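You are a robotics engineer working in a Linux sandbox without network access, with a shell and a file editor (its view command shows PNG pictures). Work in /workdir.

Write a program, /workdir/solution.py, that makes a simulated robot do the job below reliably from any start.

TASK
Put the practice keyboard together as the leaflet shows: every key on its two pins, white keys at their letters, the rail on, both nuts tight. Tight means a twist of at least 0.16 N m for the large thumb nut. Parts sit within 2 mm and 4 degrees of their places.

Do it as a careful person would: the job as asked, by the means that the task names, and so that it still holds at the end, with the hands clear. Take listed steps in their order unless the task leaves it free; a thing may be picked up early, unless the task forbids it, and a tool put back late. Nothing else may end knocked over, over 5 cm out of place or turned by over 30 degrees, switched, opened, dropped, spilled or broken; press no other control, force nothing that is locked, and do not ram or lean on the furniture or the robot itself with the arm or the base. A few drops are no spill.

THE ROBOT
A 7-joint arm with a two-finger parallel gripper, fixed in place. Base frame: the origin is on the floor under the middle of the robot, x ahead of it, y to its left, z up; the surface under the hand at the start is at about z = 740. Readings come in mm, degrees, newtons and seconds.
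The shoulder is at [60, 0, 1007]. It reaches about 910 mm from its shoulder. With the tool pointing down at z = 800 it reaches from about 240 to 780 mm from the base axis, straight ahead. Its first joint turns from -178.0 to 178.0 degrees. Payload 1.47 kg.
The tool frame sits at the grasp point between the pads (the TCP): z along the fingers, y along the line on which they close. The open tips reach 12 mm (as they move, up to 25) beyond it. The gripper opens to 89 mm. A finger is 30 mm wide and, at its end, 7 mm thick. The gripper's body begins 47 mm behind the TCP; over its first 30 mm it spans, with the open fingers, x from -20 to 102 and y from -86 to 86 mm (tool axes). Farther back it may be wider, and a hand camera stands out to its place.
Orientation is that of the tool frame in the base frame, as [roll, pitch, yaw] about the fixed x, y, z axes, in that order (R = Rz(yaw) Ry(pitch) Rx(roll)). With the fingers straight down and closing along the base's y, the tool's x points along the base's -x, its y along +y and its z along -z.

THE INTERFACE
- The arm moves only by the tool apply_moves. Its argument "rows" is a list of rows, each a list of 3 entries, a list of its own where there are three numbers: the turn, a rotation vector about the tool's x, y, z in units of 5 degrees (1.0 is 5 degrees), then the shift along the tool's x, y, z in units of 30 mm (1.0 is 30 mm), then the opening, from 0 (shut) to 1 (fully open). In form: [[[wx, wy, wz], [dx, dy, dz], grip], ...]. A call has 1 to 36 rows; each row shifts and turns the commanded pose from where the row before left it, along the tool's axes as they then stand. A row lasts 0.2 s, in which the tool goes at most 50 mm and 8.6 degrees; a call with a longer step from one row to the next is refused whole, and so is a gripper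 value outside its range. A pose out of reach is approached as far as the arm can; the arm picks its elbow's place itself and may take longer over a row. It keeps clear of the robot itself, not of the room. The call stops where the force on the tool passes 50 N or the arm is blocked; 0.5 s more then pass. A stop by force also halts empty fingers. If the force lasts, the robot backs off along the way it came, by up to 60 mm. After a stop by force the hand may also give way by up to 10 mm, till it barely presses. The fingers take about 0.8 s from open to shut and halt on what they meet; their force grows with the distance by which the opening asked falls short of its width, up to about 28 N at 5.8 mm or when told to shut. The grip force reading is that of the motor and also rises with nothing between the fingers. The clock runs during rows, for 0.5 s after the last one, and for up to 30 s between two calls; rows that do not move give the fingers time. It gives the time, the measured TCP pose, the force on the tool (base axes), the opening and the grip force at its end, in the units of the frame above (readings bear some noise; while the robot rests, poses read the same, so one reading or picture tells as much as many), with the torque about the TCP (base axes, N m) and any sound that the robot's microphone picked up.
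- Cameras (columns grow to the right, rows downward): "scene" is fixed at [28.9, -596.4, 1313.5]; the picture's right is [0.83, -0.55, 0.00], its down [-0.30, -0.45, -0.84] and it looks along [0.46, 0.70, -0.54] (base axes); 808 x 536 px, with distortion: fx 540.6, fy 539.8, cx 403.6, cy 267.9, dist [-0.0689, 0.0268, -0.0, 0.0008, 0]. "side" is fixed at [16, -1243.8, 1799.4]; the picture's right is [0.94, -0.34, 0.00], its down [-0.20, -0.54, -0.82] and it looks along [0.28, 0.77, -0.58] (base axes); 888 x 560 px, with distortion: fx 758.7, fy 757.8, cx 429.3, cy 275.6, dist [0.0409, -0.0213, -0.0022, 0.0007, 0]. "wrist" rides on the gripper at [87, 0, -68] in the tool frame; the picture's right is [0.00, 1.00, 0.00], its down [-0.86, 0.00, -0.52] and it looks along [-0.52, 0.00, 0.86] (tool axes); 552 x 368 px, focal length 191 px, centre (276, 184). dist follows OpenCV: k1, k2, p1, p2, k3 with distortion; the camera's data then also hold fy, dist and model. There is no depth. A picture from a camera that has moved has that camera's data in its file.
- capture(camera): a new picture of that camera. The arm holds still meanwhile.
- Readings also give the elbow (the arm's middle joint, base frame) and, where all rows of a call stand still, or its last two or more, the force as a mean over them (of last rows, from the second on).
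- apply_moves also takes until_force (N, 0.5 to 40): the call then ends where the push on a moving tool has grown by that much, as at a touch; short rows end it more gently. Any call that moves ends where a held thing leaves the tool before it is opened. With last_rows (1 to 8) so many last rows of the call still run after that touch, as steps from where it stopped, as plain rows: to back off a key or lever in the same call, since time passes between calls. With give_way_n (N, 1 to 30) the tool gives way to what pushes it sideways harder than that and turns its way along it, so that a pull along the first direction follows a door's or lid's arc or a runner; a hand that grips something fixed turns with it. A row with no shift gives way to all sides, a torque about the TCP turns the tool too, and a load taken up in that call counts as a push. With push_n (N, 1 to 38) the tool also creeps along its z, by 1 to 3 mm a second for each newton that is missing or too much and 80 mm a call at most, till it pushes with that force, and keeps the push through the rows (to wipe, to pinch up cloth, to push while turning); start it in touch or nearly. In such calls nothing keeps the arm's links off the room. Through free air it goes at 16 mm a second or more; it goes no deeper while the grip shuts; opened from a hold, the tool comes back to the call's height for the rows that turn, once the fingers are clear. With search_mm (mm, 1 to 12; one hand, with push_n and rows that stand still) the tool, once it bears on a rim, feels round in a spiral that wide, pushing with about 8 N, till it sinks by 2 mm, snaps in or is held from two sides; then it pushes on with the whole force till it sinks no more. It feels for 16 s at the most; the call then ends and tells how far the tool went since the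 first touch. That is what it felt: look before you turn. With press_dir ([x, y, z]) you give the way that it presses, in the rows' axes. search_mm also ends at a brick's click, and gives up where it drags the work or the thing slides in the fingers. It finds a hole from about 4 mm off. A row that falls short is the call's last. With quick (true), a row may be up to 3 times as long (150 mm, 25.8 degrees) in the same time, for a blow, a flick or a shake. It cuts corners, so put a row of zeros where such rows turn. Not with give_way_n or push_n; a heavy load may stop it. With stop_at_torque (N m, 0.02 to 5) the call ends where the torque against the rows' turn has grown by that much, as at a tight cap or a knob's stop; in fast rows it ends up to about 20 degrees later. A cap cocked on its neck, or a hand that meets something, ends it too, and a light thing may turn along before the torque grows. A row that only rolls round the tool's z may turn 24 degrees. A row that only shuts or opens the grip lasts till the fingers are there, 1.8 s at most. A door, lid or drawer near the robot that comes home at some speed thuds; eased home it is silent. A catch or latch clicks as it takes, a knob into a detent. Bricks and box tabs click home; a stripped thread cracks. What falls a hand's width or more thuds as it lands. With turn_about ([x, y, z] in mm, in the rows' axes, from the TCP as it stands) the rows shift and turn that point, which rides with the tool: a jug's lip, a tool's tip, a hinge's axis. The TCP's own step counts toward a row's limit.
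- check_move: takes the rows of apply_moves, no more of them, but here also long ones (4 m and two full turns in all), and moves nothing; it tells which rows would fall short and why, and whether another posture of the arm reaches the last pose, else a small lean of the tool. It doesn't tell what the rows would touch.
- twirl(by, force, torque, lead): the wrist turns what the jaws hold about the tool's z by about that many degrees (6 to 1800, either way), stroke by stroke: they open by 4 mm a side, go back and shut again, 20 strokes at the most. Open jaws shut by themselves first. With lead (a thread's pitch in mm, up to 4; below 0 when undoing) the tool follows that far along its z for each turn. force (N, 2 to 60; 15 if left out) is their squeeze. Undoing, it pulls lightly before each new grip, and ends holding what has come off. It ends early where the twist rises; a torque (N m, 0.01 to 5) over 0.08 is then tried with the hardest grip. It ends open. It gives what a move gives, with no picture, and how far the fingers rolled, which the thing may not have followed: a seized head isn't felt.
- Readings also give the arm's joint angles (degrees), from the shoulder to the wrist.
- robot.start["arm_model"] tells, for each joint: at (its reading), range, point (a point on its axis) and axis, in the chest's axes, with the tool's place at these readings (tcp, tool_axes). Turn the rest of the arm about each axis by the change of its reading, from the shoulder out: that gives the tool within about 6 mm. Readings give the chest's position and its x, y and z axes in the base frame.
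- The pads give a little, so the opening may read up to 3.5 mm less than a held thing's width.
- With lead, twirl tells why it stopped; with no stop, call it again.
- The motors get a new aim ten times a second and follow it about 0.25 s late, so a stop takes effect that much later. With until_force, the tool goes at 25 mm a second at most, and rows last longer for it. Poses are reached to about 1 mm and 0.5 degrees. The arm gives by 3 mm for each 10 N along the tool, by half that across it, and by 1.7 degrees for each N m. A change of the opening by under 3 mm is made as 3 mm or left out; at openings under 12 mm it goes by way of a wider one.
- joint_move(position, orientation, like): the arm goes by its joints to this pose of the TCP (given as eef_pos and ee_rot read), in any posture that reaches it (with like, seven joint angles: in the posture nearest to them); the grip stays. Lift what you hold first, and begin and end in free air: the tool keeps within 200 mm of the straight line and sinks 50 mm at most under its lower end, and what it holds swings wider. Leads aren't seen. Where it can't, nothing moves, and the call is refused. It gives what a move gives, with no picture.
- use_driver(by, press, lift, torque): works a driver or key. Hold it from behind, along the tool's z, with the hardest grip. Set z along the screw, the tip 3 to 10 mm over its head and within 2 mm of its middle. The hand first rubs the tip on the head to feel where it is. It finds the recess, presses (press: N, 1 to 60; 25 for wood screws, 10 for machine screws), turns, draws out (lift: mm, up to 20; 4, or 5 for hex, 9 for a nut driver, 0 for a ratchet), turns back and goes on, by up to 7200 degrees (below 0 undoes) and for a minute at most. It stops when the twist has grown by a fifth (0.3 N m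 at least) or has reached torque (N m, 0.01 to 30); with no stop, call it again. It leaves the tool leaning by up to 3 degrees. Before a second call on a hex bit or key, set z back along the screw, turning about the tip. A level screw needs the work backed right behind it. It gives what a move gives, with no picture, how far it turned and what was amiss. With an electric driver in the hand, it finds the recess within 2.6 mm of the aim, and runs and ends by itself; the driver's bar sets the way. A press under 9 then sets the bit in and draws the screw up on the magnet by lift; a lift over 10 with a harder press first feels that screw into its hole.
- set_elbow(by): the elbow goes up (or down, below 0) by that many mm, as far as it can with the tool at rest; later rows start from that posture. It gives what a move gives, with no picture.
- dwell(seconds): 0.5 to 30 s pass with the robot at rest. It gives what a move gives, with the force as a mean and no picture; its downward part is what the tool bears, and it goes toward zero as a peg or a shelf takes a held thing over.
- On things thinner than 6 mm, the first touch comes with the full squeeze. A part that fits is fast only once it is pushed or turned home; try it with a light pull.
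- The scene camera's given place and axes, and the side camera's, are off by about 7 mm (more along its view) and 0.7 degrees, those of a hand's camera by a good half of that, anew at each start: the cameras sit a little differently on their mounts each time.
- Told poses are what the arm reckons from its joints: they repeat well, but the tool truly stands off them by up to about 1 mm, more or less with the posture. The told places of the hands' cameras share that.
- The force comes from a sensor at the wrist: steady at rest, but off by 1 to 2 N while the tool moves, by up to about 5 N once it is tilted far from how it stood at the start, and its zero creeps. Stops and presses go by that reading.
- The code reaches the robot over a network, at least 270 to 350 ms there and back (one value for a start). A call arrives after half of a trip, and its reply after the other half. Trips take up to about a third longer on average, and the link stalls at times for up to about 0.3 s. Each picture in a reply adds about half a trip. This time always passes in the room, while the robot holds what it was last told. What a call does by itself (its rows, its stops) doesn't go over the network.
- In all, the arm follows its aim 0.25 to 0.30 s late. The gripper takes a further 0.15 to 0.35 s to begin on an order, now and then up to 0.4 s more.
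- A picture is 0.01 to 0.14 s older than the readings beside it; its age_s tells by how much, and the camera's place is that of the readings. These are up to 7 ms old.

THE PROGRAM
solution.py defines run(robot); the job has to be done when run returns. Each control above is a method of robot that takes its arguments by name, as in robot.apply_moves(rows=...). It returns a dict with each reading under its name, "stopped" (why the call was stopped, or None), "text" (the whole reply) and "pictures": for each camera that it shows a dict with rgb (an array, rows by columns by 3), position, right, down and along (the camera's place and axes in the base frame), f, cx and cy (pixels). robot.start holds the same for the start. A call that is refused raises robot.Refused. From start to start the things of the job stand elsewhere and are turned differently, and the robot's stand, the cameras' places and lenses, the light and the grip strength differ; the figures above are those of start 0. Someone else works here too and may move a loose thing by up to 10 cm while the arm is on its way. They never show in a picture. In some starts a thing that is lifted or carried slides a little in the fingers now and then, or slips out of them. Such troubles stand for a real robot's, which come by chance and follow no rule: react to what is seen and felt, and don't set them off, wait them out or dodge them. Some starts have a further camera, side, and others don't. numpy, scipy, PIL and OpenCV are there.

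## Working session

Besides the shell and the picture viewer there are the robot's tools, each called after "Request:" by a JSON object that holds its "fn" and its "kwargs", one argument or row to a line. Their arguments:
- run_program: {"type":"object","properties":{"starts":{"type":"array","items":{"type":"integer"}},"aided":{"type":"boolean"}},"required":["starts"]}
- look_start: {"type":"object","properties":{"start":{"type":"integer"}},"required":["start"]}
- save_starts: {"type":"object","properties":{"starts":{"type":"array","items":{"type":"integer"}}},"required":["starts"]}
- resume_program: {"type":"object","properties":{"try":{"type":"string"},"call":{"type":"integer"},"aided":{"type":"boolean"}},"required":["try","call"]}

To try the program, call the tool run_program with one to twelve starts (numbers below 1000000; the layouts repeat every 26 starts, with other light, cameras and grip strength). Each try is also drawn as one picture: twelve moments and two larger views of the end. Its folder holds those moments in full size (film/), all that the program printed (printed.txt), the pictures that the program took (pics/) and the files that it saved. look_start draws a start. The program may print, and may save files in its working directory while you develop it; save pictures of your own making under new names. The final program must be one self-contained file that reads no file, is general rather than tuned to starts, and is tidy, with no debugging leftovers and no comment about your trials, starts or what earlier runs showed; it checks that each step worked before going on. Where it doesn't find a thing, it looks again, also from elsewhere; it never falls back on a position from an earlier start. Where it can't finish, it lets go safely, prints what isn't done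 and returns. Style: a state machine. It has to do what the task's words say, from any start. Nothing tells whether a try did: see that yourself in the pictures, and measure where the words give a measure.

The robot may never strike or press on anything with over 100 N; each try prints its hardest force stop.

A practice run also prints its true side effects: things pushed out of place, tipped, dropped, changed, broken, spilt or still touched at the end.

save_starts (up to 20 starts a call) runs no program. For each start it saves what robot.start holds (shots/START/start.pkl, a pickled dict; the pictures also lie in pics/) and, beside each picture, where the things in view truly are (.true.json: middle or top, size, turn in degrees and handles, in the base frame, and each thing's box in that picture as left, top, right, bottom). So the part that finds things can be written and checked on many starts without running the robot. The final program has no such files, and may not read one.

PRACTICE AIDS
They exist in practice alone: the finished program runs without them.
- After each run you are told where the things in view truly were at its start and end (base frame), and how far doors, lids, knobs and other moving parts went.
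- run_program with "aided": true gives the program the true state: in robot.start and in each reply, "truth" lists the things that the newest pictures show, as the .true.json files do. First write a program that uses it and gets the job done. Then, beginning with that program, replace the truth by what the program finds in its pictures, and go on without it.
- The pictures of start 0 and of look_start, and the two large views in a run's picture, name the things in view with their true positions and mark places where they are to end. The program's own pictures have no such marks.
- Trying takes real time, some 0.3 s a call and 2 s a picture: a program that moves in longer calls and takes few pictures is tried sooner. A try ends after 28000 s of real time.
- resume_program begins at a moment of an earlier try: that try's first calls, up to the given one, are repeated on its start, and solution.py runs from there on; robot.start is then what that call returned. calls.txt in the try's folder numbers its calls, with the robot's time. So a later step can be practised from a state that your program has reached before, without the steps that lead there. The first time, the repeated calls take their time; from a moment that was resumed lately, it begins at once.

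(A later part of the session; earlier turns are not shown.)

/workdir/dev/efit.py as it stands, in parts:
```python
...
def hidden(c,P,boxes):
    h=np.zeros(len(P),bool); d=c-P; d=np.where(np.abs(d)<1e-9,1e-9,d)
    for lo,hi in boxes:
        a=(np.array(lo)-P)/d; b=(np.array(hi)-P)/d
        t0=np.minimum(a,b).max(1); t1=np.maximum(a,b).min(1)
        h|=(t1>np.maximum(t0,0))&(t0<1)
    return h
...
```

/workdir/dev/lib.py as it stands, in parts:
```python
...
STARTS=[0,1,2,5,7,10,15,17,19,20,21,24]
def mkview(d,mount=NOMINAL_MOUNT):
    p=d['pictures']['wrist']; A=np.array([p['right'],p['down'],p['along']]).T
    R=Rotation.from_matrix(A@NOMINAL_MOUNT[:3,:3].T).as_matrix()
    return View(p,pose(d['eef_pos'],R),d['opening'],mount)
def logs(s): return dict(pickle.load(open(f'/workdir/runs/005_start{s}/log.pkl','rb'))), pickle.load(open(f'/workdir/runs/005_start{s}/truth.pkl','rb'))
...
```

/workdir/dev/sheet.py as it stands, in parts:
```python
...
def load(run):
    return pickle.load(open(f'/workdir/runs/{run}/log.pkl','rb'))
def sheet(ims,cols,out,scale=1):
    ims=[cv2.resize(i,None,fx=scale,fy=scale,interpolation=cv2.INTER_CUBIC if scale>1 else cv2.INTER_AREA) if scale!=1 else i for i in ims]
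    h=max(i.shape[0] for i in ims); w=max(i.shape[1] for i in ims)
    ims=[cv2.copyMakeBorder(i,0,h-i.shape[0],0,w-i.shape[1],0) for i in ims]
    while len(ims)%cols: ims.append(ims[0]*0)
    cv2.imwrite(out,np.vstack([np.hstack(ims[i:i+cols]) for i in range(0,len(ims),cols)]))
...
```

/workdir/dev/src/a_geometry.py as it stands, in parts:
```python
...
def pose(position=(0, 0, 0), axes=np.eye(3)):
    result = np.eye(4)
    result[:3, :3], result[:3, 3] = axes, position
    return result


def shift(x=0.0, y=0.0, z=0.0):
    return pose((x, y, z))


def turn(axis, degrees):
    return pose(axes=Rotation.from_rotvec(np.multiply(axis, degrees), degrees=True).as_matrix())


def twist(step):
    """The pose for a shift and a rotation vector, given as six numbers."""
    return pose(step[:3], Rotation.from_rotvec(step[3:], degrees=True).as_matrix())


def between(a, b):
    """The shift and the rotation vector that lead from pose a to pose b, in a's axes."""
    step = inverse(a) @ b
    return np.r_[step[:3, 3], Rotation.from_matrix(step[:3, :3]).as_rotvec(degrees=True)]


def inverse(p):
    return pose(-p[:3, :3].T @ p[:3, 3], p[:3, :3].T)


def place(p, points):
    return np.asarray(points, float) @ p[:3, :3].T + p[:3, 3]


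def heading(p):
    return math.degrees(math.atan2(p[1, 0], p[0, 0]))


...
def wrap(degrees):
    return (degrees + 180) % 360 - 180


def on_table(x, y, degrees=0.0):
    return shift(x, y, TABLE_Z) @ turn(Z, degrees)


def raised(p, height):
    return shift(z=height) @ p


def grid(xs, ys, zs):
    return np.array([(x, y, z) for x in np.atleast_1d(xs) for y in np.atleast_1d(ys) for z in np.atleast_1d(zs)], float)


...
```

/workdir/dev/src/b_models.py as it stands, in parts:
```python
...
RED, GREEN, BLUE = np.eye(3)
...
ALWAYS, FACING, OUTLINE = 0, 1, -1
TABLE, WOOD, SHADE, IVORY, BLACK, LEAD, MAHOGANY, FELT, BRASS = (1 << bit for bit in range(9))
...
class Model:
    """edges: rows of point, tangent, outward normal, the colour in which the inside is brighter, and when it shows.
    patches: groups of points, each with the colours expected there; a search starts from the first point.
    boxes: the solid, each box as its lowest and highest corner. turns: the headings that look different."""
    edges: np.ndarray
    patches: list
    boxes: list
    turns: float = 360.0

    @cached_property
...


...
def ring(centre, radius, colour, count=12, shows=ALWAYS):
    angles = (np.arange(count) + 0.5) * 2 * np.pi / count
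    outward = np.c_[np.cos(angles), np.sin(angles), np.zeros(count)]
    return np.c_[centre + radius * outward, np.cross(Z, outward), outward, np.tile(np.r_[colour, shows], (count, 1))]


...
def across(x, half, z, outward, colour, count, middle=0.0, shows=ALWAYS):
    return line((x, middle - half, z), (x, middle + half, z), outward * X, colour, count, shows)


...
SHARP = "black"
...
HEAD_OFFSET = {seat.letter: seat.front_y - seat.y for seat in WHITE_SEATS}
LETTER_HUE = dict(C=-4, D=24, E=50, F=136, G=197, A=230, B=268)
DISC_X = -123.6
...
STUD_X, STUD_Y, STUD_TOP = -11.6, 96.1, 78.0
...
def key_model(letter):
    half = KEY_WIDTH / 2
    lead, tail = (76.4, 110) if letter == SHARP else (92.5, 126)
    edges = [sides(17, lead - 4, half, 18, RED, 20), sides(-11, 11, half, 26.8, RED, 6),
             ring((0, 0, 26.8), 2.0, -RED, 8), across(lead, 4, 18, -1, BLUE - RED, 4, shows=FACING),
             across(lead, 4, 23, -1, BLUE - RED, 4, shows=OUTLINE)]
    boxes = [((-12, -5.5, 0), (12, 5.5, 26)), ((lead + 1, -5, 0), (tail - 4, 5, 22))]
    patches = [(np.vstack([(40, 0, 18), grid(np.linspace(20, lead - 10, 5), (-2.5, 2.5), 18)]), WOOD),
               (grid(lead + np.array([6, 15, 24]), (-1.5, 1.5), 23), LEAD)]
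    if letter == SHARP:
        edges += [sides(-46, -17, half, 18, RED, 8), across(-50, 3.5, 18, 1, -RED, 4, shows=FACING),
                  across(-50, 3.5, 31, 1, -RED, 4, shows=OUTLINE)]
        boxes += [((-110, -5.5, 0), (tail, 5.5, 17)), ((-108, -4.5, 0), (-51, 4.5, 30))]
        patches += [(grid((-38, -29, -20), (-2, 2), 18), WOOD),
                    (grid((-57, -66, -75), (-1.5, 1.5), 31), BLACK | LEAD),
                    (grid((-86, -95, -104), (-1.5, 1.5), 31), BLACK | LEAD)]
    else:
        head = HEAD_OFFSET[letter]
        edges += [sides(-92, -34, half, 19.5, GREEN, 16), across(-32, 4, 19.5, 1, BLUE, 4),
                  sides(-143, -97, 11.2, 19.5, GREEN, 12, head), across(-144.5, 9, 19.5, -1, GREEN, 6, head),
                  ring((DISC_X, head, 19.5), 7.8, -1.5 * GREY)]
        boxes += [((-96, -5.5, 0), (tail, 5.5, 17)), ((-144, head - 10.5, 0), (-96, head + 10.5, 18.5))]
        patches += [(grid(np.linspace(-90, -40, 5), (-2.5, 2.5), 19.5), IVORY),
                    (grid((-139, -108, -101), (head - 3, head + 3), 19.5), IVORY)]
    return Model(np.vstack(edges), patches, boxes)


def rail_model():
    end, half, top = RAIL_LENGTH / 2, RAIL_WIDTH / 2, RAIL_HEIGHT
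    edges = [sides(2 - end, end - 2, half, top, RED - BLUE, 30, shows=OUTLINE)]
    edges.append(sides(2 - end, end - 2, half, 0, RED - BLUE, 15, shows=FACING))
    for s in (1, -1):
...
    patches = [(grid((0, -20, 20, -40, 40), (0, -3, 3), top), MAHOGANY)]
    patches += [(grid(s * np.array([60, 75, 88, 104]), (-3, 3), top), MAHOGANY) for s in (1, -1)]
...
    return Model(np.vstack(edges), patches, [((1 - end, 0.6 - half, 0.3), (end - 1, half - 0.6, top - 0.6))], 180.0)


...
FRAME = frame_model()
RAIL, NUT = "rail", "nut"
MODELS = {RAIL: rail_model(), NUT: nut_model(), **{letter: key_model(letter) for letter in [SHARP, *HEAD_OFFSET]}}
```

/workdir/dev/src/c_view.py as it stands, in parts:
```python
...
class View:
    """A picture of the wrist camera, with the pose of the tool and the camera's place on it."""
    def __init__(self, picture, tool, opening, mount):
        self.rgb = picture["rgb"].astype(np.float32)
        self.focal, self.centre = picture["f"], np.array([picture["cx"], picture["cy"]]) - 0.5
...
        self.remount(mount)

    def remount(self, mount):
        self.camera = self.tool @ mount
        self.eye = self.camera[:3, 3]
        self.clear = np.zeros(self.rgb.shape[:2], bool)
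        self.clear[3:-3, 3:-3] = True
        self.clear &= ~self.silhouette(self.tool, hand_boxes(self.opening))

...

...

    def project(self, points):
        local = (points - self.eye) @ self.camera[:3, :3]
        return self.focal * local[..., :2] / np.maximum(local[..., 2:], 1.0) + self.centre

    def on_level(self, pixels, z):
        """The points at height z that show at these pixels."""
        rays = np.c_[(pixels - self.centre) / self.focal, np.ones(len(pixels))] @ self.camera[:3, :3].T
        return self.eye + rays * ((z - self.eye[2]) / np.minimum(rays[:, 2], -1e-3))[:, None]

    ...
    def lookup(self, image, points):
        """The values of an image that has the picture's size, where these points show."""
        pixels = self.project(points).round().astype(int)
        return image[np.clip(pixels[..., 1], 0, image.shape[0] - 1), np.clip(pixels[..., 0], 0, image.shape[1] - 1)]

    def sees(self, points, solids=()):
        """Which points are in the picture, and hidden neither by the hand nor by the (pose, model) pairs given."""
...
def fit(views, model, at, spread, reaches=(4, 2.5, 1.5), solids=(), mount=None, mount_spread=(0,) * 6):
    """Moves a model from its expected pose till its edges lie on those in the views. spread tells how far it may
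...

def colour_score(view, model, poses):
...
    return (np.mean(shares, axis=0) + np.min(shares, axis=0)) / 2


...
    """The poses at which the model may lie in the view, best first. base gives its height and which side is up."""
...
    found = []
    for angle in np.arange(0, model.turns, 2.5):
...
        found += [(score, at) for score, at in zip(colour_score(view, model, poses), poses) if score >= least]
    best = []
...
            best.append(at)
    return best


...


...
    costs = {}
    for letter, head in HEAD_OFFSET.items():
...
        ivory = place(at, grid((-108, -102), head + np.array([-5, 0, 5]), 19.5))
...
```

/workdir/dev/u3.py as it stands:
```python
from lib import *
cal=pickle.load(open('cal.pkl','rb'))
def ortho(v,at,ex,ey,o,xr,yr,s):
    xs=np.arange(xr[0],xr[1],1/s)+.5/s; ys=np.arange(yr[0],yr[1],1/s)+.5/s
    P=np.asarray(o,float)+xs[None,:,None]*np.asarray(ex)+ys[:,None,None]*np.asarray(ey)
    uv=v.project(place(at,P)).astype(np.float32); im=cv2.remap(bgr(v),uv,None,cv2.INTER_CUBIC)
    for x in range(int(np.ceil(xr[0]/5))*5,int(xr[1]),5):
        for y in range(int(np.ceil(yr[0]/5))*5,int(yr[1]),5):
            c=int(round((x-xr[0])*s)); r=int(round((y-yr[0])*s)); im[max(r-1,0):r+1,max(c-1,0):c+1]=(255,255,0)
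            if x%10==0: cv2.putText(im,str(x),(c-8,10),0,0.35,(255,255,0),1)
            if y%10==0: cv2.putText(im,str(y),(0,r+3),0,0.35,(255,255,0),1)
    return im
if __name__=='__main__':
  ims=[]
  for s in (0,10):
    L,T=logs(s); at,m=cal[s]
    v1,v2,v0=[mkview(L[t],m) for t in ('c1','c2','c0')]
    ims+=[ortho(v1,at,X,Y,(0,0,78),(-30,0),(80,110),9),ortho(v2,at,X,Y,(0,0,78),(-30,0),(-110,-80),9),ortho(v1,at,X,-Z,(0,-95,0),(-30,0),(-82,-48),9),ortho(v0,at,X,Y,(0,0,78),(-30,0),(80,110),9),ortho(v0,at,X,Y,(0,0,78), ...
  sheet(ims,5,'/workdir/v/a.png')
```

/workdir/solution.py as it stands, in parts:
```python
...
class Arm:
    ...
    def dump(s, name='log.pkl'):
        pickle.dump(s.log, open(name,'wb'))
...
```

```bash
cd /workdir/dev; python - <<'E'
p='src/c_view.py'; s=open(p).read()
s=s[:s.index("\n\ndef colour_score(")]
s=s.replace('''        self.tool, self.opening = tool, opening
''','''        self.tool, self.opening, self.chances = tool, opening, {}
''')
s=s.replace('''    def project(self, points):''','''    def chance(self, kinds):
        """For each pixel: 1 where it shows one of these kinds of surface, 0 where not, and a half where it is hidden."""
        if kinds not in self.chances:
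            self.chances[kinds] = np.where(self.clear, (self.colours & kinds) != 0, 0.5).astype(np.float32)
        return self.chances[kinds]

    def project(self, points):''')
s+='''

def colour_score(view, model, poses):
    """How well the colours fit the model at each of these poses, from 0 to 1."""
    shares = [view.lookup(view.chance(kinds), points @ poses[:, :3, :3].transpose(0, 2, 1) + poses[:, None, :3, 3]).mean(1)
              for points, kinds in model.patches]
    return (np.mean(shares, axis=0) + np.min(shares, axis=0)) / 2


def search(view, model, base=on_table(0, 0), least=0.66, most=14):
    """The poses at which the model may lie in the view, best first. base gives its height and which side is up."""
    anchor = place(base, model.patches[0][0][0])
    seeds = view.on_level(np.argwhere(view.chance(model.patches[0][1]) == 1)[:, ::-1], anchor[2])
    seeds = seeds[np.linalg.norm(seeds[:, :2] - view.eye[:2], axis=1) < 1.7 * (view.eye[2] - anchor[2])]
    seeds = np.unique((seeds * (1, 1, 0) / 3).round(), axis=0) * 3
    found = []
    for angle in np.arange(0, model.turns, 2.5):
        turned, spots = turn(Z, angle) @ shift(-anchor[0], -anchor[1]) @ base, seeds
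        for points, kinds in model.patches[::-1]:
            probes = place(turned, points[len(points) // 4::len(points) // 2])
            spots = spots[view.lookup(view.chance(kinds), probes + spots[:, None]).any(1)]
        poses = np.tile(turned, (len(spots), 1, 1))
        poses[:, :3, 3] += spots
        found += [(score, at) for score, at in zip(colour_score(view, model, poses), poses) if score >= least]
    best = []
    for _, at in sorted(found, key=lambda item: -item[0])[:3000]:
        if len(best) < most and not any(alike(at, other) for other in best):
            best.append(at)
    return best


def alike(a, b):
    """Whether two poses are guesses at the same thing."""
    offset = (b[:3, 3] - a[:3, 3]) @ a[:3, :3]
    return abs(offset[0]) < 20 and math.hypot(*offset[1:]) < 14 and a[:3, 0] @ b[:3, 0] > 0.95


def read_letter(view, at, solids=()):
    """The letter of the white key at this pose, by the offset of its head and the hue of its disc. None if unsure."""
    costs = {}
    for letter, head in HEAD_OFFSET.items():
        disc = place(at, np.vstack([ring((DISC_X, head, 19.5), radius, RED)[:, :3] for radius in (4, 6)]))
        ivory = place(at, grid((-108, -102), head + np.array([-5, 0, 5]), 19.5))
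        if view.sees(disc, solids).mean() < 0.7 or view.sees(ivory, solids).mean() < 0.5:
            return None
        tint = view.lookup(view.rgb, disc[view.sees(disc)]).mean(0) / (view.lookup(view.rgb, ivory).max(0) + 1)
        hue = cv2.cvtColor(tint.astype(np.float32)[None, None], cv2.COLOR_RGB2HSV)[0, 0, 0]
        edges = MODELS[letter].edges[MODELS[letter].edges[:, 0] < -96]
        match = fit([view], Model(edges, [], []), at, (1, 0.3, 0, 0, 0, 0), (1.5,), solids).match
        costs[letter] = min(abs(wrap(hue - LETTER_HUE[letter])) / (45 if letter == "F" else 16), 2.5) + 4 * (1 - match)
    first, second = sorted(costs, key=costs.get)[:2]
    return first if costs[first] < 2.2 and costs[second] > costs[first] + 0.7 else None


@dataclass(eq=False)
class Part:
    """A loose part as last seen. A white key whose letter has not been read has no name."""
    name: str
    at: np.ndarray
    trust: float = 0.0

    @property
    def model(self):
        return MODELS[self.name or "D"]

    @property
    def solid(self):
        return self.at, self.model

    def overlaps(self, other):
        return (distance_to(other.solid, place(self.at, self.model.core)) < 2).mean() > 0.25


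def distance_to(solid, points):
    at, model = solid
    local = place(inverse(at), points)
    return np.min([np.linalg.norm(local - np.clip(local, low, high), axis=1) for low, high in model.boxes], axis=0)


def distinct(parts):
    """Of parts that take up the same room, only the most trusted one is real."""
    kept = []
    for part in sorted(parts, key=lambda p: -p.trust):
        if not any(part.overlaps(other) for other in kept):
            kept.append(part)
    return kept


def find_parts(view, frame):
    """The keys, the rail and the nuts that lie on the table in a view."""
    parts, solids = [], [(frame, FRAME)]
    for kind in (SHARP, "D", RAIL, NUT):
        spread = np.array([4, 3, 0, 0, 0, 3 * (kind != NUT)])
        for at in search(view, MODELS[kind]):
            if (np.abs(place(inverse(frame), at[:3, 3])[:2]) < (160, 110)).all():
                continue
            found = fit([view], MODELS[kind], at, spread, solids=solids)
            name = read_letter(view, found.at, solids) if kind == "D" else kind
            if name:
                found = fit([view], MODELS[name], found.at, spread, solids=solids)
            score = colour_score(view, MODELS[name or kind], found.at[None])[0]
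            if score > 0.72 and found.match > 0.45:
                parts.append(Part(name, found.at, 2 * score + found.match + 0.3 * bool(name)))
    return distinct(parts)
'''
open(p,'w').write(s)
p='src/b_models.py'; s=open(p).read()
s=s.replace('''    turns: float = 360.0
''','''    turns: float = 360.0

    @cached_property
    def core(self):
        """Points along the middle of the boxes."""
        return np.vstack([grid(np.arange(low[0], high[0], 8), (low[1] + high[1]) / 2, (low[2] + high[2]) / 2)
                          for low, high in self.boxes])
''')
s=s.replace("patches += [(grid(np.linspace(-95, 95, 8), s * 22, top / 2), ~(MAHOGANY | BLACK)) for s in (1, -1)]",
"""patches += [(grid(np.linspace(-95, 95, 8), s * 22, top / 2), TABLE | WOOD | IVORY) for s in (1, -1)]
    patches += [(grid(s * np.array([118, 124]), (-3, 3), top / 2), ~MAHOGANY) for s in (1, -1)]""")
s=s.replace('''        edges += [ring((s * STUD_Y, 0, top), 3.5, -2 * RED), across(s * end, 6, top, s, RED - BLUE, 5, shows=OUTLINE)]''',
'''        edges += [ring((s * STUD_Y, 0, top), 3.5, -2 * RED), across(s * end, 6, top, s, RED - BLUE, 5, shows=OUTLINE),
                  across(s * end, 6, 0, s, RED - BLUE, 5, shows=FACING)]''')
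open(p,'w').write(s)
E
cat > u6.py <<'E'
from u3 import *
import time
KP=pickle.load(open('kp.pkl','rb')); nn=0; tot=0
for s in STARTS:
    L,T=logs(s); at,m=cal[s]
    tr=list(KP[s])+[(RAIL if 'rail' in t['name'] else NUT,on_table(*t['centre'][:2],t['yaw'])) for t in T if 'rail' in t['name'] or 'nut' in t['name']]
    seen=set(); t0=time.time(); out=[]
    for tag in L:
        if tag in('c0','c1','c2') or (tag[0]=='a' and s in (7,19)): continue
        v=mkview(L[tag],m)
        for P in find_parts(v,at):
            n,p=P.name,P.at
            k=[i for i,(l,q) in enumerate(tr) if np.linalg.norm(q[:3,3]-p[:3,3])<8 and (l in(RAIL,NUT) or abs(wrap(heading(p)-heading(q)))<5) and (l==n or (n is None and len(l)==1))]
            if k and n: seen.add(k[0])
            nn+=n is None; tot+=1
            if not k: out.append(f"{tag}:{n}{between(at,p)[[0,1,5]].round()}{P.trust:.2f}")
    print(s,'missing',[tr[i][0] for i in range(15) if i not in seen],round(time.time()-t0,1),*out)
print(nn,tot)
E
python u6.py
```

```text
0 missing [] 13.3 s0:black[  23. -301.    9.]2.45 s2:A[-98. 236.   9.]3.11
1 missing ['F'] 13.7 high:D[ -10. -252.    1.]3.10 s1:black[  52. -308.    3.]2.53
2 missing [] 11.8 a0:black[-91. 378.   5.]2.39
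5 missing ['C'] 13.1 high:A[-23. 273.  -7.]3.17 s1:black[  -3. -456.  152.]2.48
7 missing [] 11.0
10 missing ['F'] 14.9 high:nut[407. 232.  -0.]2.84 s0:D[  -5. -236.    2.]2.89 s3:A[-21. 248.  -2.]3.10
15 missing ['B'] 16.3 s1:black[  47. -325.   -2.]2.51 s1:black[  49. -153.   -0.]2.45 a2:black[  29.  211. -177.]2.63
17 missing [] 14.4 high:A[ -8. 249.  -0.]3.22 high:rail[-134. -656.   -3.]2.51 c3:D[ -35. -274.   -5.]3.03
19 missing [] 12.6 high:A[-29. 276.  -1.]3.12
20 missing ['B'] 13.6
21 missing ['C', 'B'] 15.4 high:A[-55. 242.   6.]2.89 c3:A[-55. 242.   6.]3.10 s1:black[  17. -462.   21.]2.33 s2:A[-55. 241.   5.]2.90 a2:None[-86. 196.   1.]2.04
24 missing ['B'] 12.2 s0:black[   9. -313.    9.]2.53 s1:black[  46. -466.    2.]2.47 a0:black[-104.  339.    5.]2.63
97 672
```

```bash
cd /workdir/dev; cat > u7.py <<'E'
from u3 import *
KP=pickle.load(open('kp.pkl','rb')); H={l:[] for l in LETTER_HUE}; rows=[]
for s in STARTS:
    L,T=logs(s); at,m=cal[s]; V={t:mkview(L[t],m) for t in L if t[0]=='s' or t in('c3','high')}
    row={}
    for l,p0 in KP[s]:
        if l==SHARP: continue
        h=HEAD_OFFSET[l]; best=1e9
        for t,v in V.items():
            disc=place(p0,np.vstack([ring((DISC_X,h,19.5),r,RED,16)[:,:3] for r in (3,4.5,6)]))
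            d=np.linalg.norm(disc[0]-v.eye)
            if not v.sees(disc,[(at,FRAME)]).all() or d>560: continue
            f=fit([v],MODELS[l],p0,(4,3,0,0,0,2)); p=f.at
            disc=place(p,np.vstack([ring((DISC_X,h,19.5),r,RED,16)[:,:3] for r in (3,4.5,6)])); iv=place(p,grid((-110,-106,-102),h+np.array([-4,0,4]),19.5))
            if not v.sees(disc).all() or not v.sees(iv).all(): continue
            c=v.lookup(v.rgb,disc); w=np.median(v.lookup(v.rgb,iv),0); c=c[np.argsort(c.min(1))[:16]].mean(0)
            hs=cv2.cvtColor((c/w).astype(np.float32)[None,None],cv2.COLOR_RGB2HSV)[0,0]
            H[l].append((wrap(hs[0]-LETTER_HUE[l])+LETTER_HUE[l],hs[1],s,d,between(p0,p)[0]))
            if d<best: best=d; im=ortho(v,p,X,Y,(0,0,19.5),(-150,-90),(-20,20),3); cv2.putText(im,f'{s}{l}',(3,115),0,.4,(0,0,255),1); row[l]=im
    rows+=[row.get(l,np.zeros((120,180,3),np.uint8)) for l in 'CDEFGAB']
for l,a in H.items():
    a=np.array(a); print(l,len(a),np.percentile(a[:,0],(0,10,50,90,100)),np.percentile(a[:,1],(0,50,100)))
sheet(rows,7,'/workdir/v/a.png')
E
python u7.py
```

```text
C 31 [-12.34  -7.19  -1.96   3.59   4.91] [0.22 0.31 0.6 ]
D 18 [22.97 24.04 25.04 29.01 29.58] [0.62 0.84 1.  ]
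E 15 [45.27 46.77 49.72 50.61 51.26] [0.54 0.69 0.78]
F 35 [112.83 116.16 127.94 136.46 146.24] [0.15 0.25 0.37]
G 38 [186.82 190.15 193.31 199.11 203.1 ] [0.22 0.29 0.46]
A 49 [226.17 228.02 229.7  232.11 234.9 ] [0.22 0.4  0.62]
B 25 [261.22 263.92 276.54 285.54 287.86] [0.16 0.26 0.41]
```

View /workdir/v/a.png

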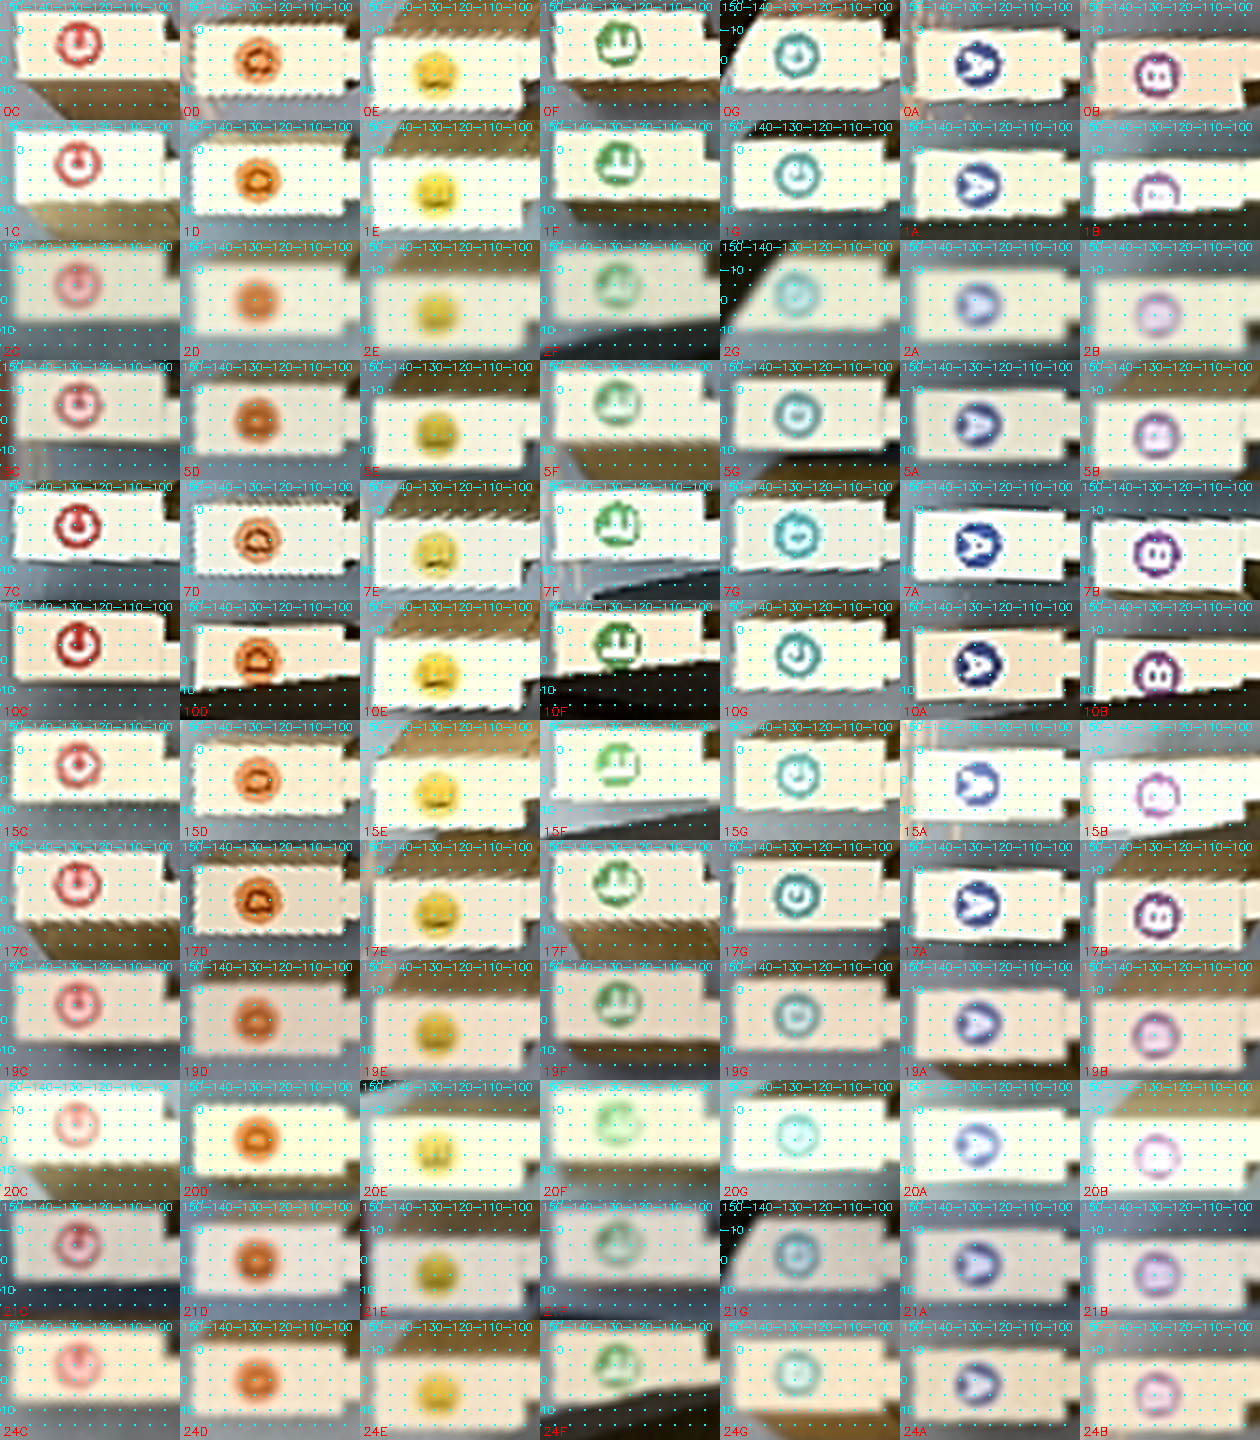

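```bash
cd /workdir/dev; python - <<'E'
p='src/c_view.py'; s=open(p).read()
a=s.index("    found = []\n    for angle in np.arange(0, model.turns"); b=s.index("@dataclass(eq=False)\nclass Part")
s=s[:a]+'''    found = []
    for angle in np.arange(0, model.turns, 2.5):
        turned, spots = turn(Z, angle) @ shift(-anchor[0], -anchor[1]) @ base, seeds
        for points, kinds in model.patches[::-1]:
            probes = place(turned, points[len(points) // 4::len(points) // 2])
            spots = spots[view.lookup(view.chance(kinds), probes + spots[:, None]).any(1)]
        found.append(np.tile(turned, (len(spots), 1, 1)))
        found[-1][:, :3, 3] += spots
    poses = np.concatenate(found)
    scores = colour_score(view, model, poses)
    best = []
    while len(best) < most and len(scores) and scores.max() >= least:
        top = poses[scores.argmax()]
        offsets = np.abs((poses[:, :3, 3] - top[:3, 3]) @ top[:3, :3])
        alike = (offsets < (24, 14, 14)).all(1) & (poses[:, :3, 0] @ top[:3, 0] > 0.95)
        ties = poses[alike & (scores > scores.max() - 0.03)]
        best.append(pose(ties[:, :3, 3].mean(0), Rotation.from_matrix(ties[:, :3, :3]).mean().as_matrix()))
        poses, scores = poses[~alike], scores[~alike]
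    return best


def letter_misfit(view, at, letter, solids=()):
    """How far the hue of the disc on the key at this pose is from that letter's; 1 is still fine. None if hidden."""
    head = HEAD_OFFSET[letter]
    disc = place(at, np.vstack([ring((DISC_X, head, 19.5), radius, RED, 16)[:, :3] for radius in (3, 4.5, 6)]))
    ivory = place(at, grid((-110, -106, -102), head + np.array([-4, 0, 4]), 19.5))
    disc, ivory = (view.lookup(view.rgb, points[view.sees(points, solids)]) for points in (disc, ivory))
    if len(disc) < 32 or len(ivory) < 5:
        return None
    tint = disc[np.argsort(disc.min(1))[:len(disc) // 3]].mean(0) / (np.median(ivory, axis=0) + 1)
    hue, saturation, _ = cv2.cvtColor(tint.astype(np.float32)[None, None], cv2.COLOR_RGB2HSV)[0, 0]
    return abs(wrap(hue - LETTER_HUE[letter][0])) / LETTER_HUE[letter][1] + 2 * (saturation < 0.1)


def read_letter(view, at, spread, solids):
    """Tries each white key at about this pose. Gives the letter that fits by its outline and hue, or None, and the fit."""
    fits = {letter: fit([view], MODELS[letter], at, spread, solids=solids) for letter in HEAD_OFFSET}
    order = sorted(fits, key=lambda letter: -fits[letter].match)
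    for letter in order:
        misfit = letter_misfit(view, fits[letter].at, letter, solids)
        if misfit is not None and misfit < 1 and fits[letter].match > fits[order[0]].match - 0.04:
            return letter, fits[letter]
    return None, fits[order[0]]


'''+s[b:]
s=s.replace('''            found = fit([view], MODELS[kind], at, spread, solids=solids)
            name = read_letter(view, found.at, solids) if kind == "D" else kind
            if name:
                found = fit([view], MODELS[name], found.at, spread, solids=solids)
''','''            if kind == "D":
                name, found = read_letter(view, at, spread, solids)
            else:
                name, found = kind, fit([view], MODELS[kind], at, spread, solids=solids)
''')
open(p,'w').write(s)
p='src/b_models.py'; s=open(p).read()
s=s.replace("LETTER_HUE = dict(C=-4, D=24, E=50, F=136, G=197, A=230, B=268)","LETTER_HUE = dict(C=(-8, 21), D=(26, 12), E=(54, 15), F=(128, 38), G=(191, 22), A=(230, 16), B=(280, 32))")
s=s.replace('''             ring((0, 0, 26.8), 2.0, -RED, 8), across(lead, 4, 18, -1, BLUE - RED, 4, shows=FACING),
             across(lead, 4, 23, -1, BLUE - RED, 4, shows=OUTLINE)]''','''             ring((0, 0, 26.8), 2.0, -RED), across(lead, 4, 18, -1, BLUE - RED, 8, shows=FACING),
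             across(lead, 4, 23, -1, BLUE - RED, 8, shows=OUTLINE)]''')
s=s.replace("grid(np.linspace(20, lead - 10, 5), (-2.5, 2.5), 18)]), WOOD),","grid(np.linspace(22, lead - 7, 5), (-2.5, 2.5), 18)]), WOOD),")
s=s.replace("(grid(lead + np.array([6, 15, 24]), (-1.5, 1.5), 23), LEAD)]","(grid(lead + np.array([4, 15, 26]), (-1.5, 1.5), 23), LEAD)]")
s=s.replace('''across(-50, 3.5, 18, 1, -RED, 4, shows=FACING),
                  across(-50, 3.5, 31, 1, -RED, 4, shows=OUTLINE)]''','''across(-50, 3.5, 18, 1, -RED, 8, shows=FACING),
                  across(-50, 3.5, 31, 1, -RED, 8, shows=OUTLINE)]''')
s=s.replace("across(-32, 4, 19.5, 1, BLUE, 4)","across(-32, 4, 19.5, 1, BLUE, 8)")
s=s.replace("(grid((-57, -66, -75), (-1.5, 1.5), 31), BLACK | LEAD)","(grid((-54, -64, -75), (-1.5, 1.5), 31), BLACK | LEAD)")
s=s.replace("grid(np.linspace(-90, -40, 5), (-2.5, 2.5), 19.5), IVORY)","grid(np.linspace(-90, -36, 5), (-2.5, 2.5), 19.5), IVORY)")
s=s.replace("(grid((-139, -108, -101), (head - 3, head + 3), 19.5), IVORY)","(grid((-141, -136, -108, -101), (head - 3, head + 3), 19.5), IVORY)")
open(p,'w').write(s)
E
python u6.py
```

```text
0 missing [] 14.3
1 missing [] 15.0
2 missing [] 14.3
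5 missing [] 16.2
7 missing [] 12.0
10 missing [] 17.3 high:nut[406. 230.  -0.]2.69
15 missing [] 19.0 a2:black[  29.  211. -177.]2.51
17 missing [] 17.1 high:rail[-133. -656.   -3.]2.53
19 missing [] 14.1
20 missing [] 16.1
21 missing [] 20.6 a0:black[-62. 334.   5.]2.60
24 missing [] 14.2 a0:black[-104.  339.    5.]2.56
27 671
```

```bash
cd /workdir/dev; cat > src/d_arm.py <<'E'


# --------------------------------------------------------------------------------------------------- arm

FULL_OPENING = 88.8
TIP = 25.4


class Kinematics:
    """The arm's joints, to tell what it reaches with its elbow up."""

    def __init__(self, start):
        model, axes = start["arm_model"], np.array(start["chest axes"])
        self.zero, self.limits = np.radians(model["at"]), np.radians(model["range"])
        self.points = np.array(model["point"]) @ axes + start["chest position"]
        self.axes = np.array(model["axis"]) @ axes
        self.axes /= np.linalg.norm(self.axes, axis=1, keepdims=True)
        self.tool, self.shoulder = tool_pose(start), self.points[1]

    def azimuth(self, at):
        return math.degrees(math.atan2(at[1, 3] - self.shoulder[1], at[0, 3] - self.shoulder[0]))

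    def forward(self, joints):
        chain, points, axes = np.eye(4), [], []
        turns = Rotation.from_rotvec(self.axes * (joints - self.zero)[:, None]).as_matrix()
        for point, axis, turned in zip(self.points, self.axes, turns):
            points.append(place(chain, point))
            axes.append(chain[:3, :3] @ axis)
            chain = chain @ pose(point - turned @ point, turned)
        return chain @ self.tool, np.array(points), np.array(axes)

    def solve(self, target):
        """The joint angles for a pose of the tool, or None if it is out of easy reach."""
        azimuth, free = self.azimuth(target), [0, 1, 3, 4, 5, 6]
        joints = np.radians([azimuth, 12, 0, 108, 0, 58, wrap(azimuth - heading(target))])
        for _ in range(25):
            tool, points, axes = self.forward(joints)
            error = np.r_[(target[:3, 3] - tool[:3, 3]) / 300, Rotation.from_matrix(target[:3, :3] @ tool[:3, :3].T).as_rotvec()]
            if np.abs(error).max() < 1e-3:
                inside = (joints > self.limits[:, 0] + 0.1).all() and (joints < self.limits[:, 1] - 0.1).all()
                return np.degrees(joints) if inside and joints[3] > math.radians(40) else None
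            jacobian = np.vstack([np.cross(axes, tool[:3, 3] - points).T / 300, axes.T])[:, free]
            step = jacobian.T @ np.linalg.solve(jacobian @ jacobian.T + 1e-4 * np.eye(6), error)
            joints[free] += step * min(1.0, 0.4 / np.abs(step).max())
        return None

    def reaches(self, *targets):
        return all(self.solve(target) is not None for target in targets)


def tool_pose(reading):
    return pose(reading["eef_pos"], Rotation.from_euler("xyz", reading["ee_rot"], degrees=True).as_matrix())


def blend(a, b, share):
    """The pose that lies this share of the way from a to b."""
    return a @ twist(between(a, b) * share)


class Arm:
    """Moves the tool between poses, and keeps track of the pose that was last commanded."""

    def __init__(self, robot):
        self.robot, self.reading = robot, robot.start
        self.kinematics = Kinematics(robot.start)
        self.aim, self.asked = self.tool, FULL_OPENING
        self.mount = NOMINAL_MOUNT

    @property
    def tool(self):
        return tool_pose(self.reading)

    @property
    def opening(self):
        return self.reading["opening"]

    @property
    def force(self):
        return np.array(self.reading["contact_force"])

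    def follow(self, poses, **options):
        """Runs one row for each pose. Tells whether all of them ran."""
        for first in range(0, len(poses), 36):
            path = [self.aim, *poses[first:first + 36]]
            steps = [between(a, b) for a, b in zip(path, path[1:])]
            rows = [[(step[3:] / 5).tolist(), (step[:3] / 30).tolist(), self.asked / FULL_OPENING] for step in steps]
            self.reading = self.robot.apply_moves(rows=rows, **options)
            self.aim = path[-1]
            if self.reading["stopped"] or self.strayed():
                fine = [blend(a, b, share) for a, b in zip(path, path[1:]) for share in np.linspace(0, 1, 11)]
                self.aim = min(fine, key=lambda at: np.linalg.norm(between(at, self.tool)))
                if self.strayed():
                    self.aim = self.tool
                return False
        return True

    def strayed(self):
        miss = between(self.aim, self.tool)
        return np.linalg.norm(miss[:3]) > 3 or np.linalg.norm(miss[3:]) > 2

    def move(self, *targets, step=48.0):
        """Goes along straight lines through the poses, slowing down at each."""
        poses = []
        for a, b in zip([self.aim, *targets], targets):
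            way = between(a, b)
            count = math.ceil(1.5 * max(np.linalg.norm(way[:3]) / step, np.linalg.norm(way[3:]) / 8.4, 0.1))
            poses += [blend(a, b, share * share * (3 - 2 * share)) for share in np.arange(1, count + 1) / count] + [b]
        return self.follow(poses)

    def feel(self, target, force, step=3.0):
        """Creeps toward a pose till it is there or touches something. Tells whether it got there."""
        count = max(1, math.ceil(np.linalg.norm(between(self.aim, target)[:3]) / step))
        return self.follow([blend(self.aim, target, share) for share in np.arange(1, count + 1) / count], until_force=force)

    def grip(self, opening):
        self.asked = opening
        self.follow([self.aim] * 2)

    def swing(self, target):
        """Goes to a pose by the joints, into the posture with the elbow up."""
        joints = self.kinematics.solve(target)
        self.reading = self.robot.joint_move(
            position=target[:3, 3].tolist(), like=joints.tolist(),
            orientation=Rotation.from_matrix(target[:3, :3]).as_euler("xyz", degrees=True).tolist())
        self.aim = self.tool if self.reading["stopped"] else target
        return not self.reading["stopped"]

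    def look(self):
        picture = self.robot.capture(camera="wrist")["pictures"]["wrist"]
        axes = np.array([picture["right"], picture["down"], picture["along"]]).T @ NOMINAL_MOUNT[:3, :3].T
        return View(picture, pose(self.reading["eef_pos"], Rotation.from_matrix(axes).as_matrix()), self.opening, self.mount)
E
cat > dbg.py <<'E'


# ---- development hooks
import pickle as _pk
np.set_printoptions(precision=2, suppress=True, linewidth=170)
_LOG = []
_look = Arm.look
def _dbg_look(self):
    v = _look(self)
    _LOG.append(dict(rgb=v.rgb.astype(np.uint8), f=v.focal, cx=v.centre[0] + .5, cy=v.centre[1] + .5, tool=v.tool, opening=v.opening, mount=self.mount, clock=self.reading['clock'], tag=globals().get('_TAG', '')))
    print(f'   [pic {len(_LOG) - 1}]')
    return v
Arm.look = _dbg_look
def _dump(**extra):
    _pk.dump(dict(views=_LOG, **extra), open('log.pkl', 'wb'))
E
cat > e1.py <<'E'


def pull_in(arm, at):
    while not arm.kinematics.reaches(at):
        d = at[:3, 3] - arm.kinematics.shoulder; d[2] = 0
        at = shift(*(-15 * d / np.linalg.norm(d))) @ at
    return at

def setup(robot):
    arm = Arm(robot); K = arm.kinematics
    az = K.azimuth(arm.tool)
    arm.swing(on_table(*K.shoulder[:2], az) @ shift(380, 0, 340) @ DOWN @ turn(Y, 28)); arm.move(arm.aim)
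    v = arm.look(); fr = search(v, FRAME, most=1)[0]
    arm.move(fr @ shift(0, 0, 220) @ DOWN @ turn(Y, 20))
    v = arm.look(); c3 = v
    f = max((fit([v], FRAME, p, (8, 8, 6, .5, .5, 4), (8, 5, 3, 1.5)) for p in search(v, FRAME, most=3)), key=lambda f: f.match)
    fr = on_table(*f.at[:2, 3], heading(f.at)); print('c3', f.match, f.at[:3, 3])
    V = []
    for x, y, a in ((-20, 20, 90), (30, 0, 0), (-20, -20, -90), (-40, 0, 0)):
        arm.move(fr @ shift(x, y, 130) @ turn(Z, a) @ DOWN); V.append(arm.look())
    f = fit(V, FRAME, fr, (8, 8, 0, .1, .1, 2), (12, 9, 6, 4, 2.5, 1.5, 1.5), mount=NOMINAL_MOUNT, mount_spread=(5, 5, 5, .7, .7, .7))
    arm.mount = f.mount; print('cal', f.match, between(fr, f.at), between(NOMINAL_MOUNT, f.mount), f.at[:3, 3], heading(f.at)); fr = f.at
    c3.remount(arm.mount); parts = find_parts(c3, fr)
    for y in (180, 420, -180, -420):
        arm.move(pull_in(arm, fr @ shift(20, y, 260) @ DOWN @ turn(Y, 22))); parts += find_parts(arm.look(), fr)
    parts = distinct(parts); print([(p.name, between(fr, p.at)[[0, 1, 5]].round(), round(p.trust, 2)) for p in parts], arm.reading['joint angles'])
    return arm, fr, parts

def place_key(arm, fr, parts, placed, seat, gx, tipz, relz, pitch, err=(0, 0, 0)):
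    K = arm.kinematics; G = shift(gx, 0, tipz + TIP) @ DOWN
    c = [p for p in parts if p.name == seat.letter and K.reaches(p.at @ G, raised(p.at @ G, 90)) and abs(wrap(heading(p.at) - heading(fr))) < 60]
    if not c: print('skip', seat.letter); return fr
    part = min(c, key=lambda p: np.linalg.norm(p.at[:3, 3] - fr[:3, 3])); parts.remove(part); M = part.model
    arm.asked = 30; up = arm.aim.copy(); up[2, 3] = max(up[2, 3], 880)
    arm.move(up, raised(part.at @ G, 95))
    for h in (45, 45):
        v = arm.look(); c = [p for p in find_parts(v, fr) if p.name == seat.letter]
        if not c: print('lost'); return fr
        new = min(c, key=lambda p: np.linalg.norm(p.at[:3, 3] - part.at[:3, 3])); d = between(part.at, new.at); part = new
        print(seat.letter, 'seen', d[[0, 1, 5]], round(part.trust, 2))
        arm.asked = 19
        if np.abs(d).max() < 1.5 and arm.aim[2, 3] < 840: break
        arm.move(raised(part.at @ G, h))
    ok = arm.feel(part.at @ G, 6, 5); print(' down', ok, between(part.at @ G, arm.tool), arm.force)
    arm.grip(0); print(' grip', arm.opening, arm.reading['grip_force'], arm.force)
    hand = inverse(arm.tool) @ part.at
    S = shift(seat.x, seat.y)
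    ok = arm.move(raised(arm.aim, 88), fr @ S @ shift(z=88) @ inverse(hand), fr @ S @ shift(z=70) @ inverse(hand), step=35)
    print(' carried', ok, arm.reading['stopped'], arm.opening, arm.force, arm.reading['joint angles'])
    if arm.opening < 8: print(' DROPPED'); arm.look(); return fr
    v = arm.look(); k = fit([v], M, v.tool @ hand, (4, 1, 3, 1, 3, 1), (6, 4, 2.5, 1.5)); print(' hand', between(v.tool @ hand, k.at), round(k.match, 2), k.count)
    hand = inverse(v.tool) @ k.at
    f = fit([v], FRAME, fr, (1, 1, .3, .1, .1, .3), (2.5, 1.5), solids=[(k.at, M)] + placed); print(' frame', between(fr, f.at), round(f.match, 2), f.count)
    def T(z): return f.at @ S @ shift(err[0], err[1], z) @ turn(Z, err[2]) @ turn(Y, -pitch) @ inverse(hand)
    arm.move(T(64)); print(' over', between(T(64), arm.tool), arm.force)
    ok = arm.feel(T(relz), 3, 2.5); print(' insert', ok, between(f.at @ S, arm.tool @ hand), arm.force, arm.reading['torque'], arm.reading['stopped'])
    arm.grip(17); print(' released', arm.opening, arm.force)
    arm.move(raised(arm.aim, 45))
    v = arm.look(); rest = f.at @ S @ shift(z=KEY_REST)
    k = fit([v], M, rest, (2, 1, 6, 1, 3, 1), (6, 4, 2.5, 1.5), solids=placed); print(' rest', between(rest, k.at), round(k.match, 2))
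    placed.append((k.at, M))
    return fr

def run(robot):
    arm, fr, parts = setup(robot); placed = []
    try:
        for seat, (relz, pitch) in zip(BLACK_SEATS, ((31, 0), (36, 0), (42.5, 0), (42.5, 2.5), (31, 0))):
            print('--- black', relz, pitch); place_key(arm, fr, parts, placed, seat, 3 if relz < 42 else 0, 17, relz, pitch)
        for seat, (relz, pitch) in zip(WHITE_SEATS, ((42.5, 2), (42.5, 0), (42.5, 2), (42.5, 2), (42.5, 3), (42.5, 1), (42.5, 2))):
            print('--- white', relz, pitch); place_key(arm, fr, parts, placed, seat, 0, 19, relz, pitch)
    finally:
        _dump(frame=fr)
E
cat > mk.sh <<'E'
#!/bin/bash
cd /workdir/dev; cat src/*.py "$@" > /workdir/solution.py; python -m py_compile /workdir/solution.py && wc -l /workdir/solution.py
E
chmod +x mk.sh; ./mk.sh dbg.py e1.py
```

```text
711 /workdir/solution.py
```

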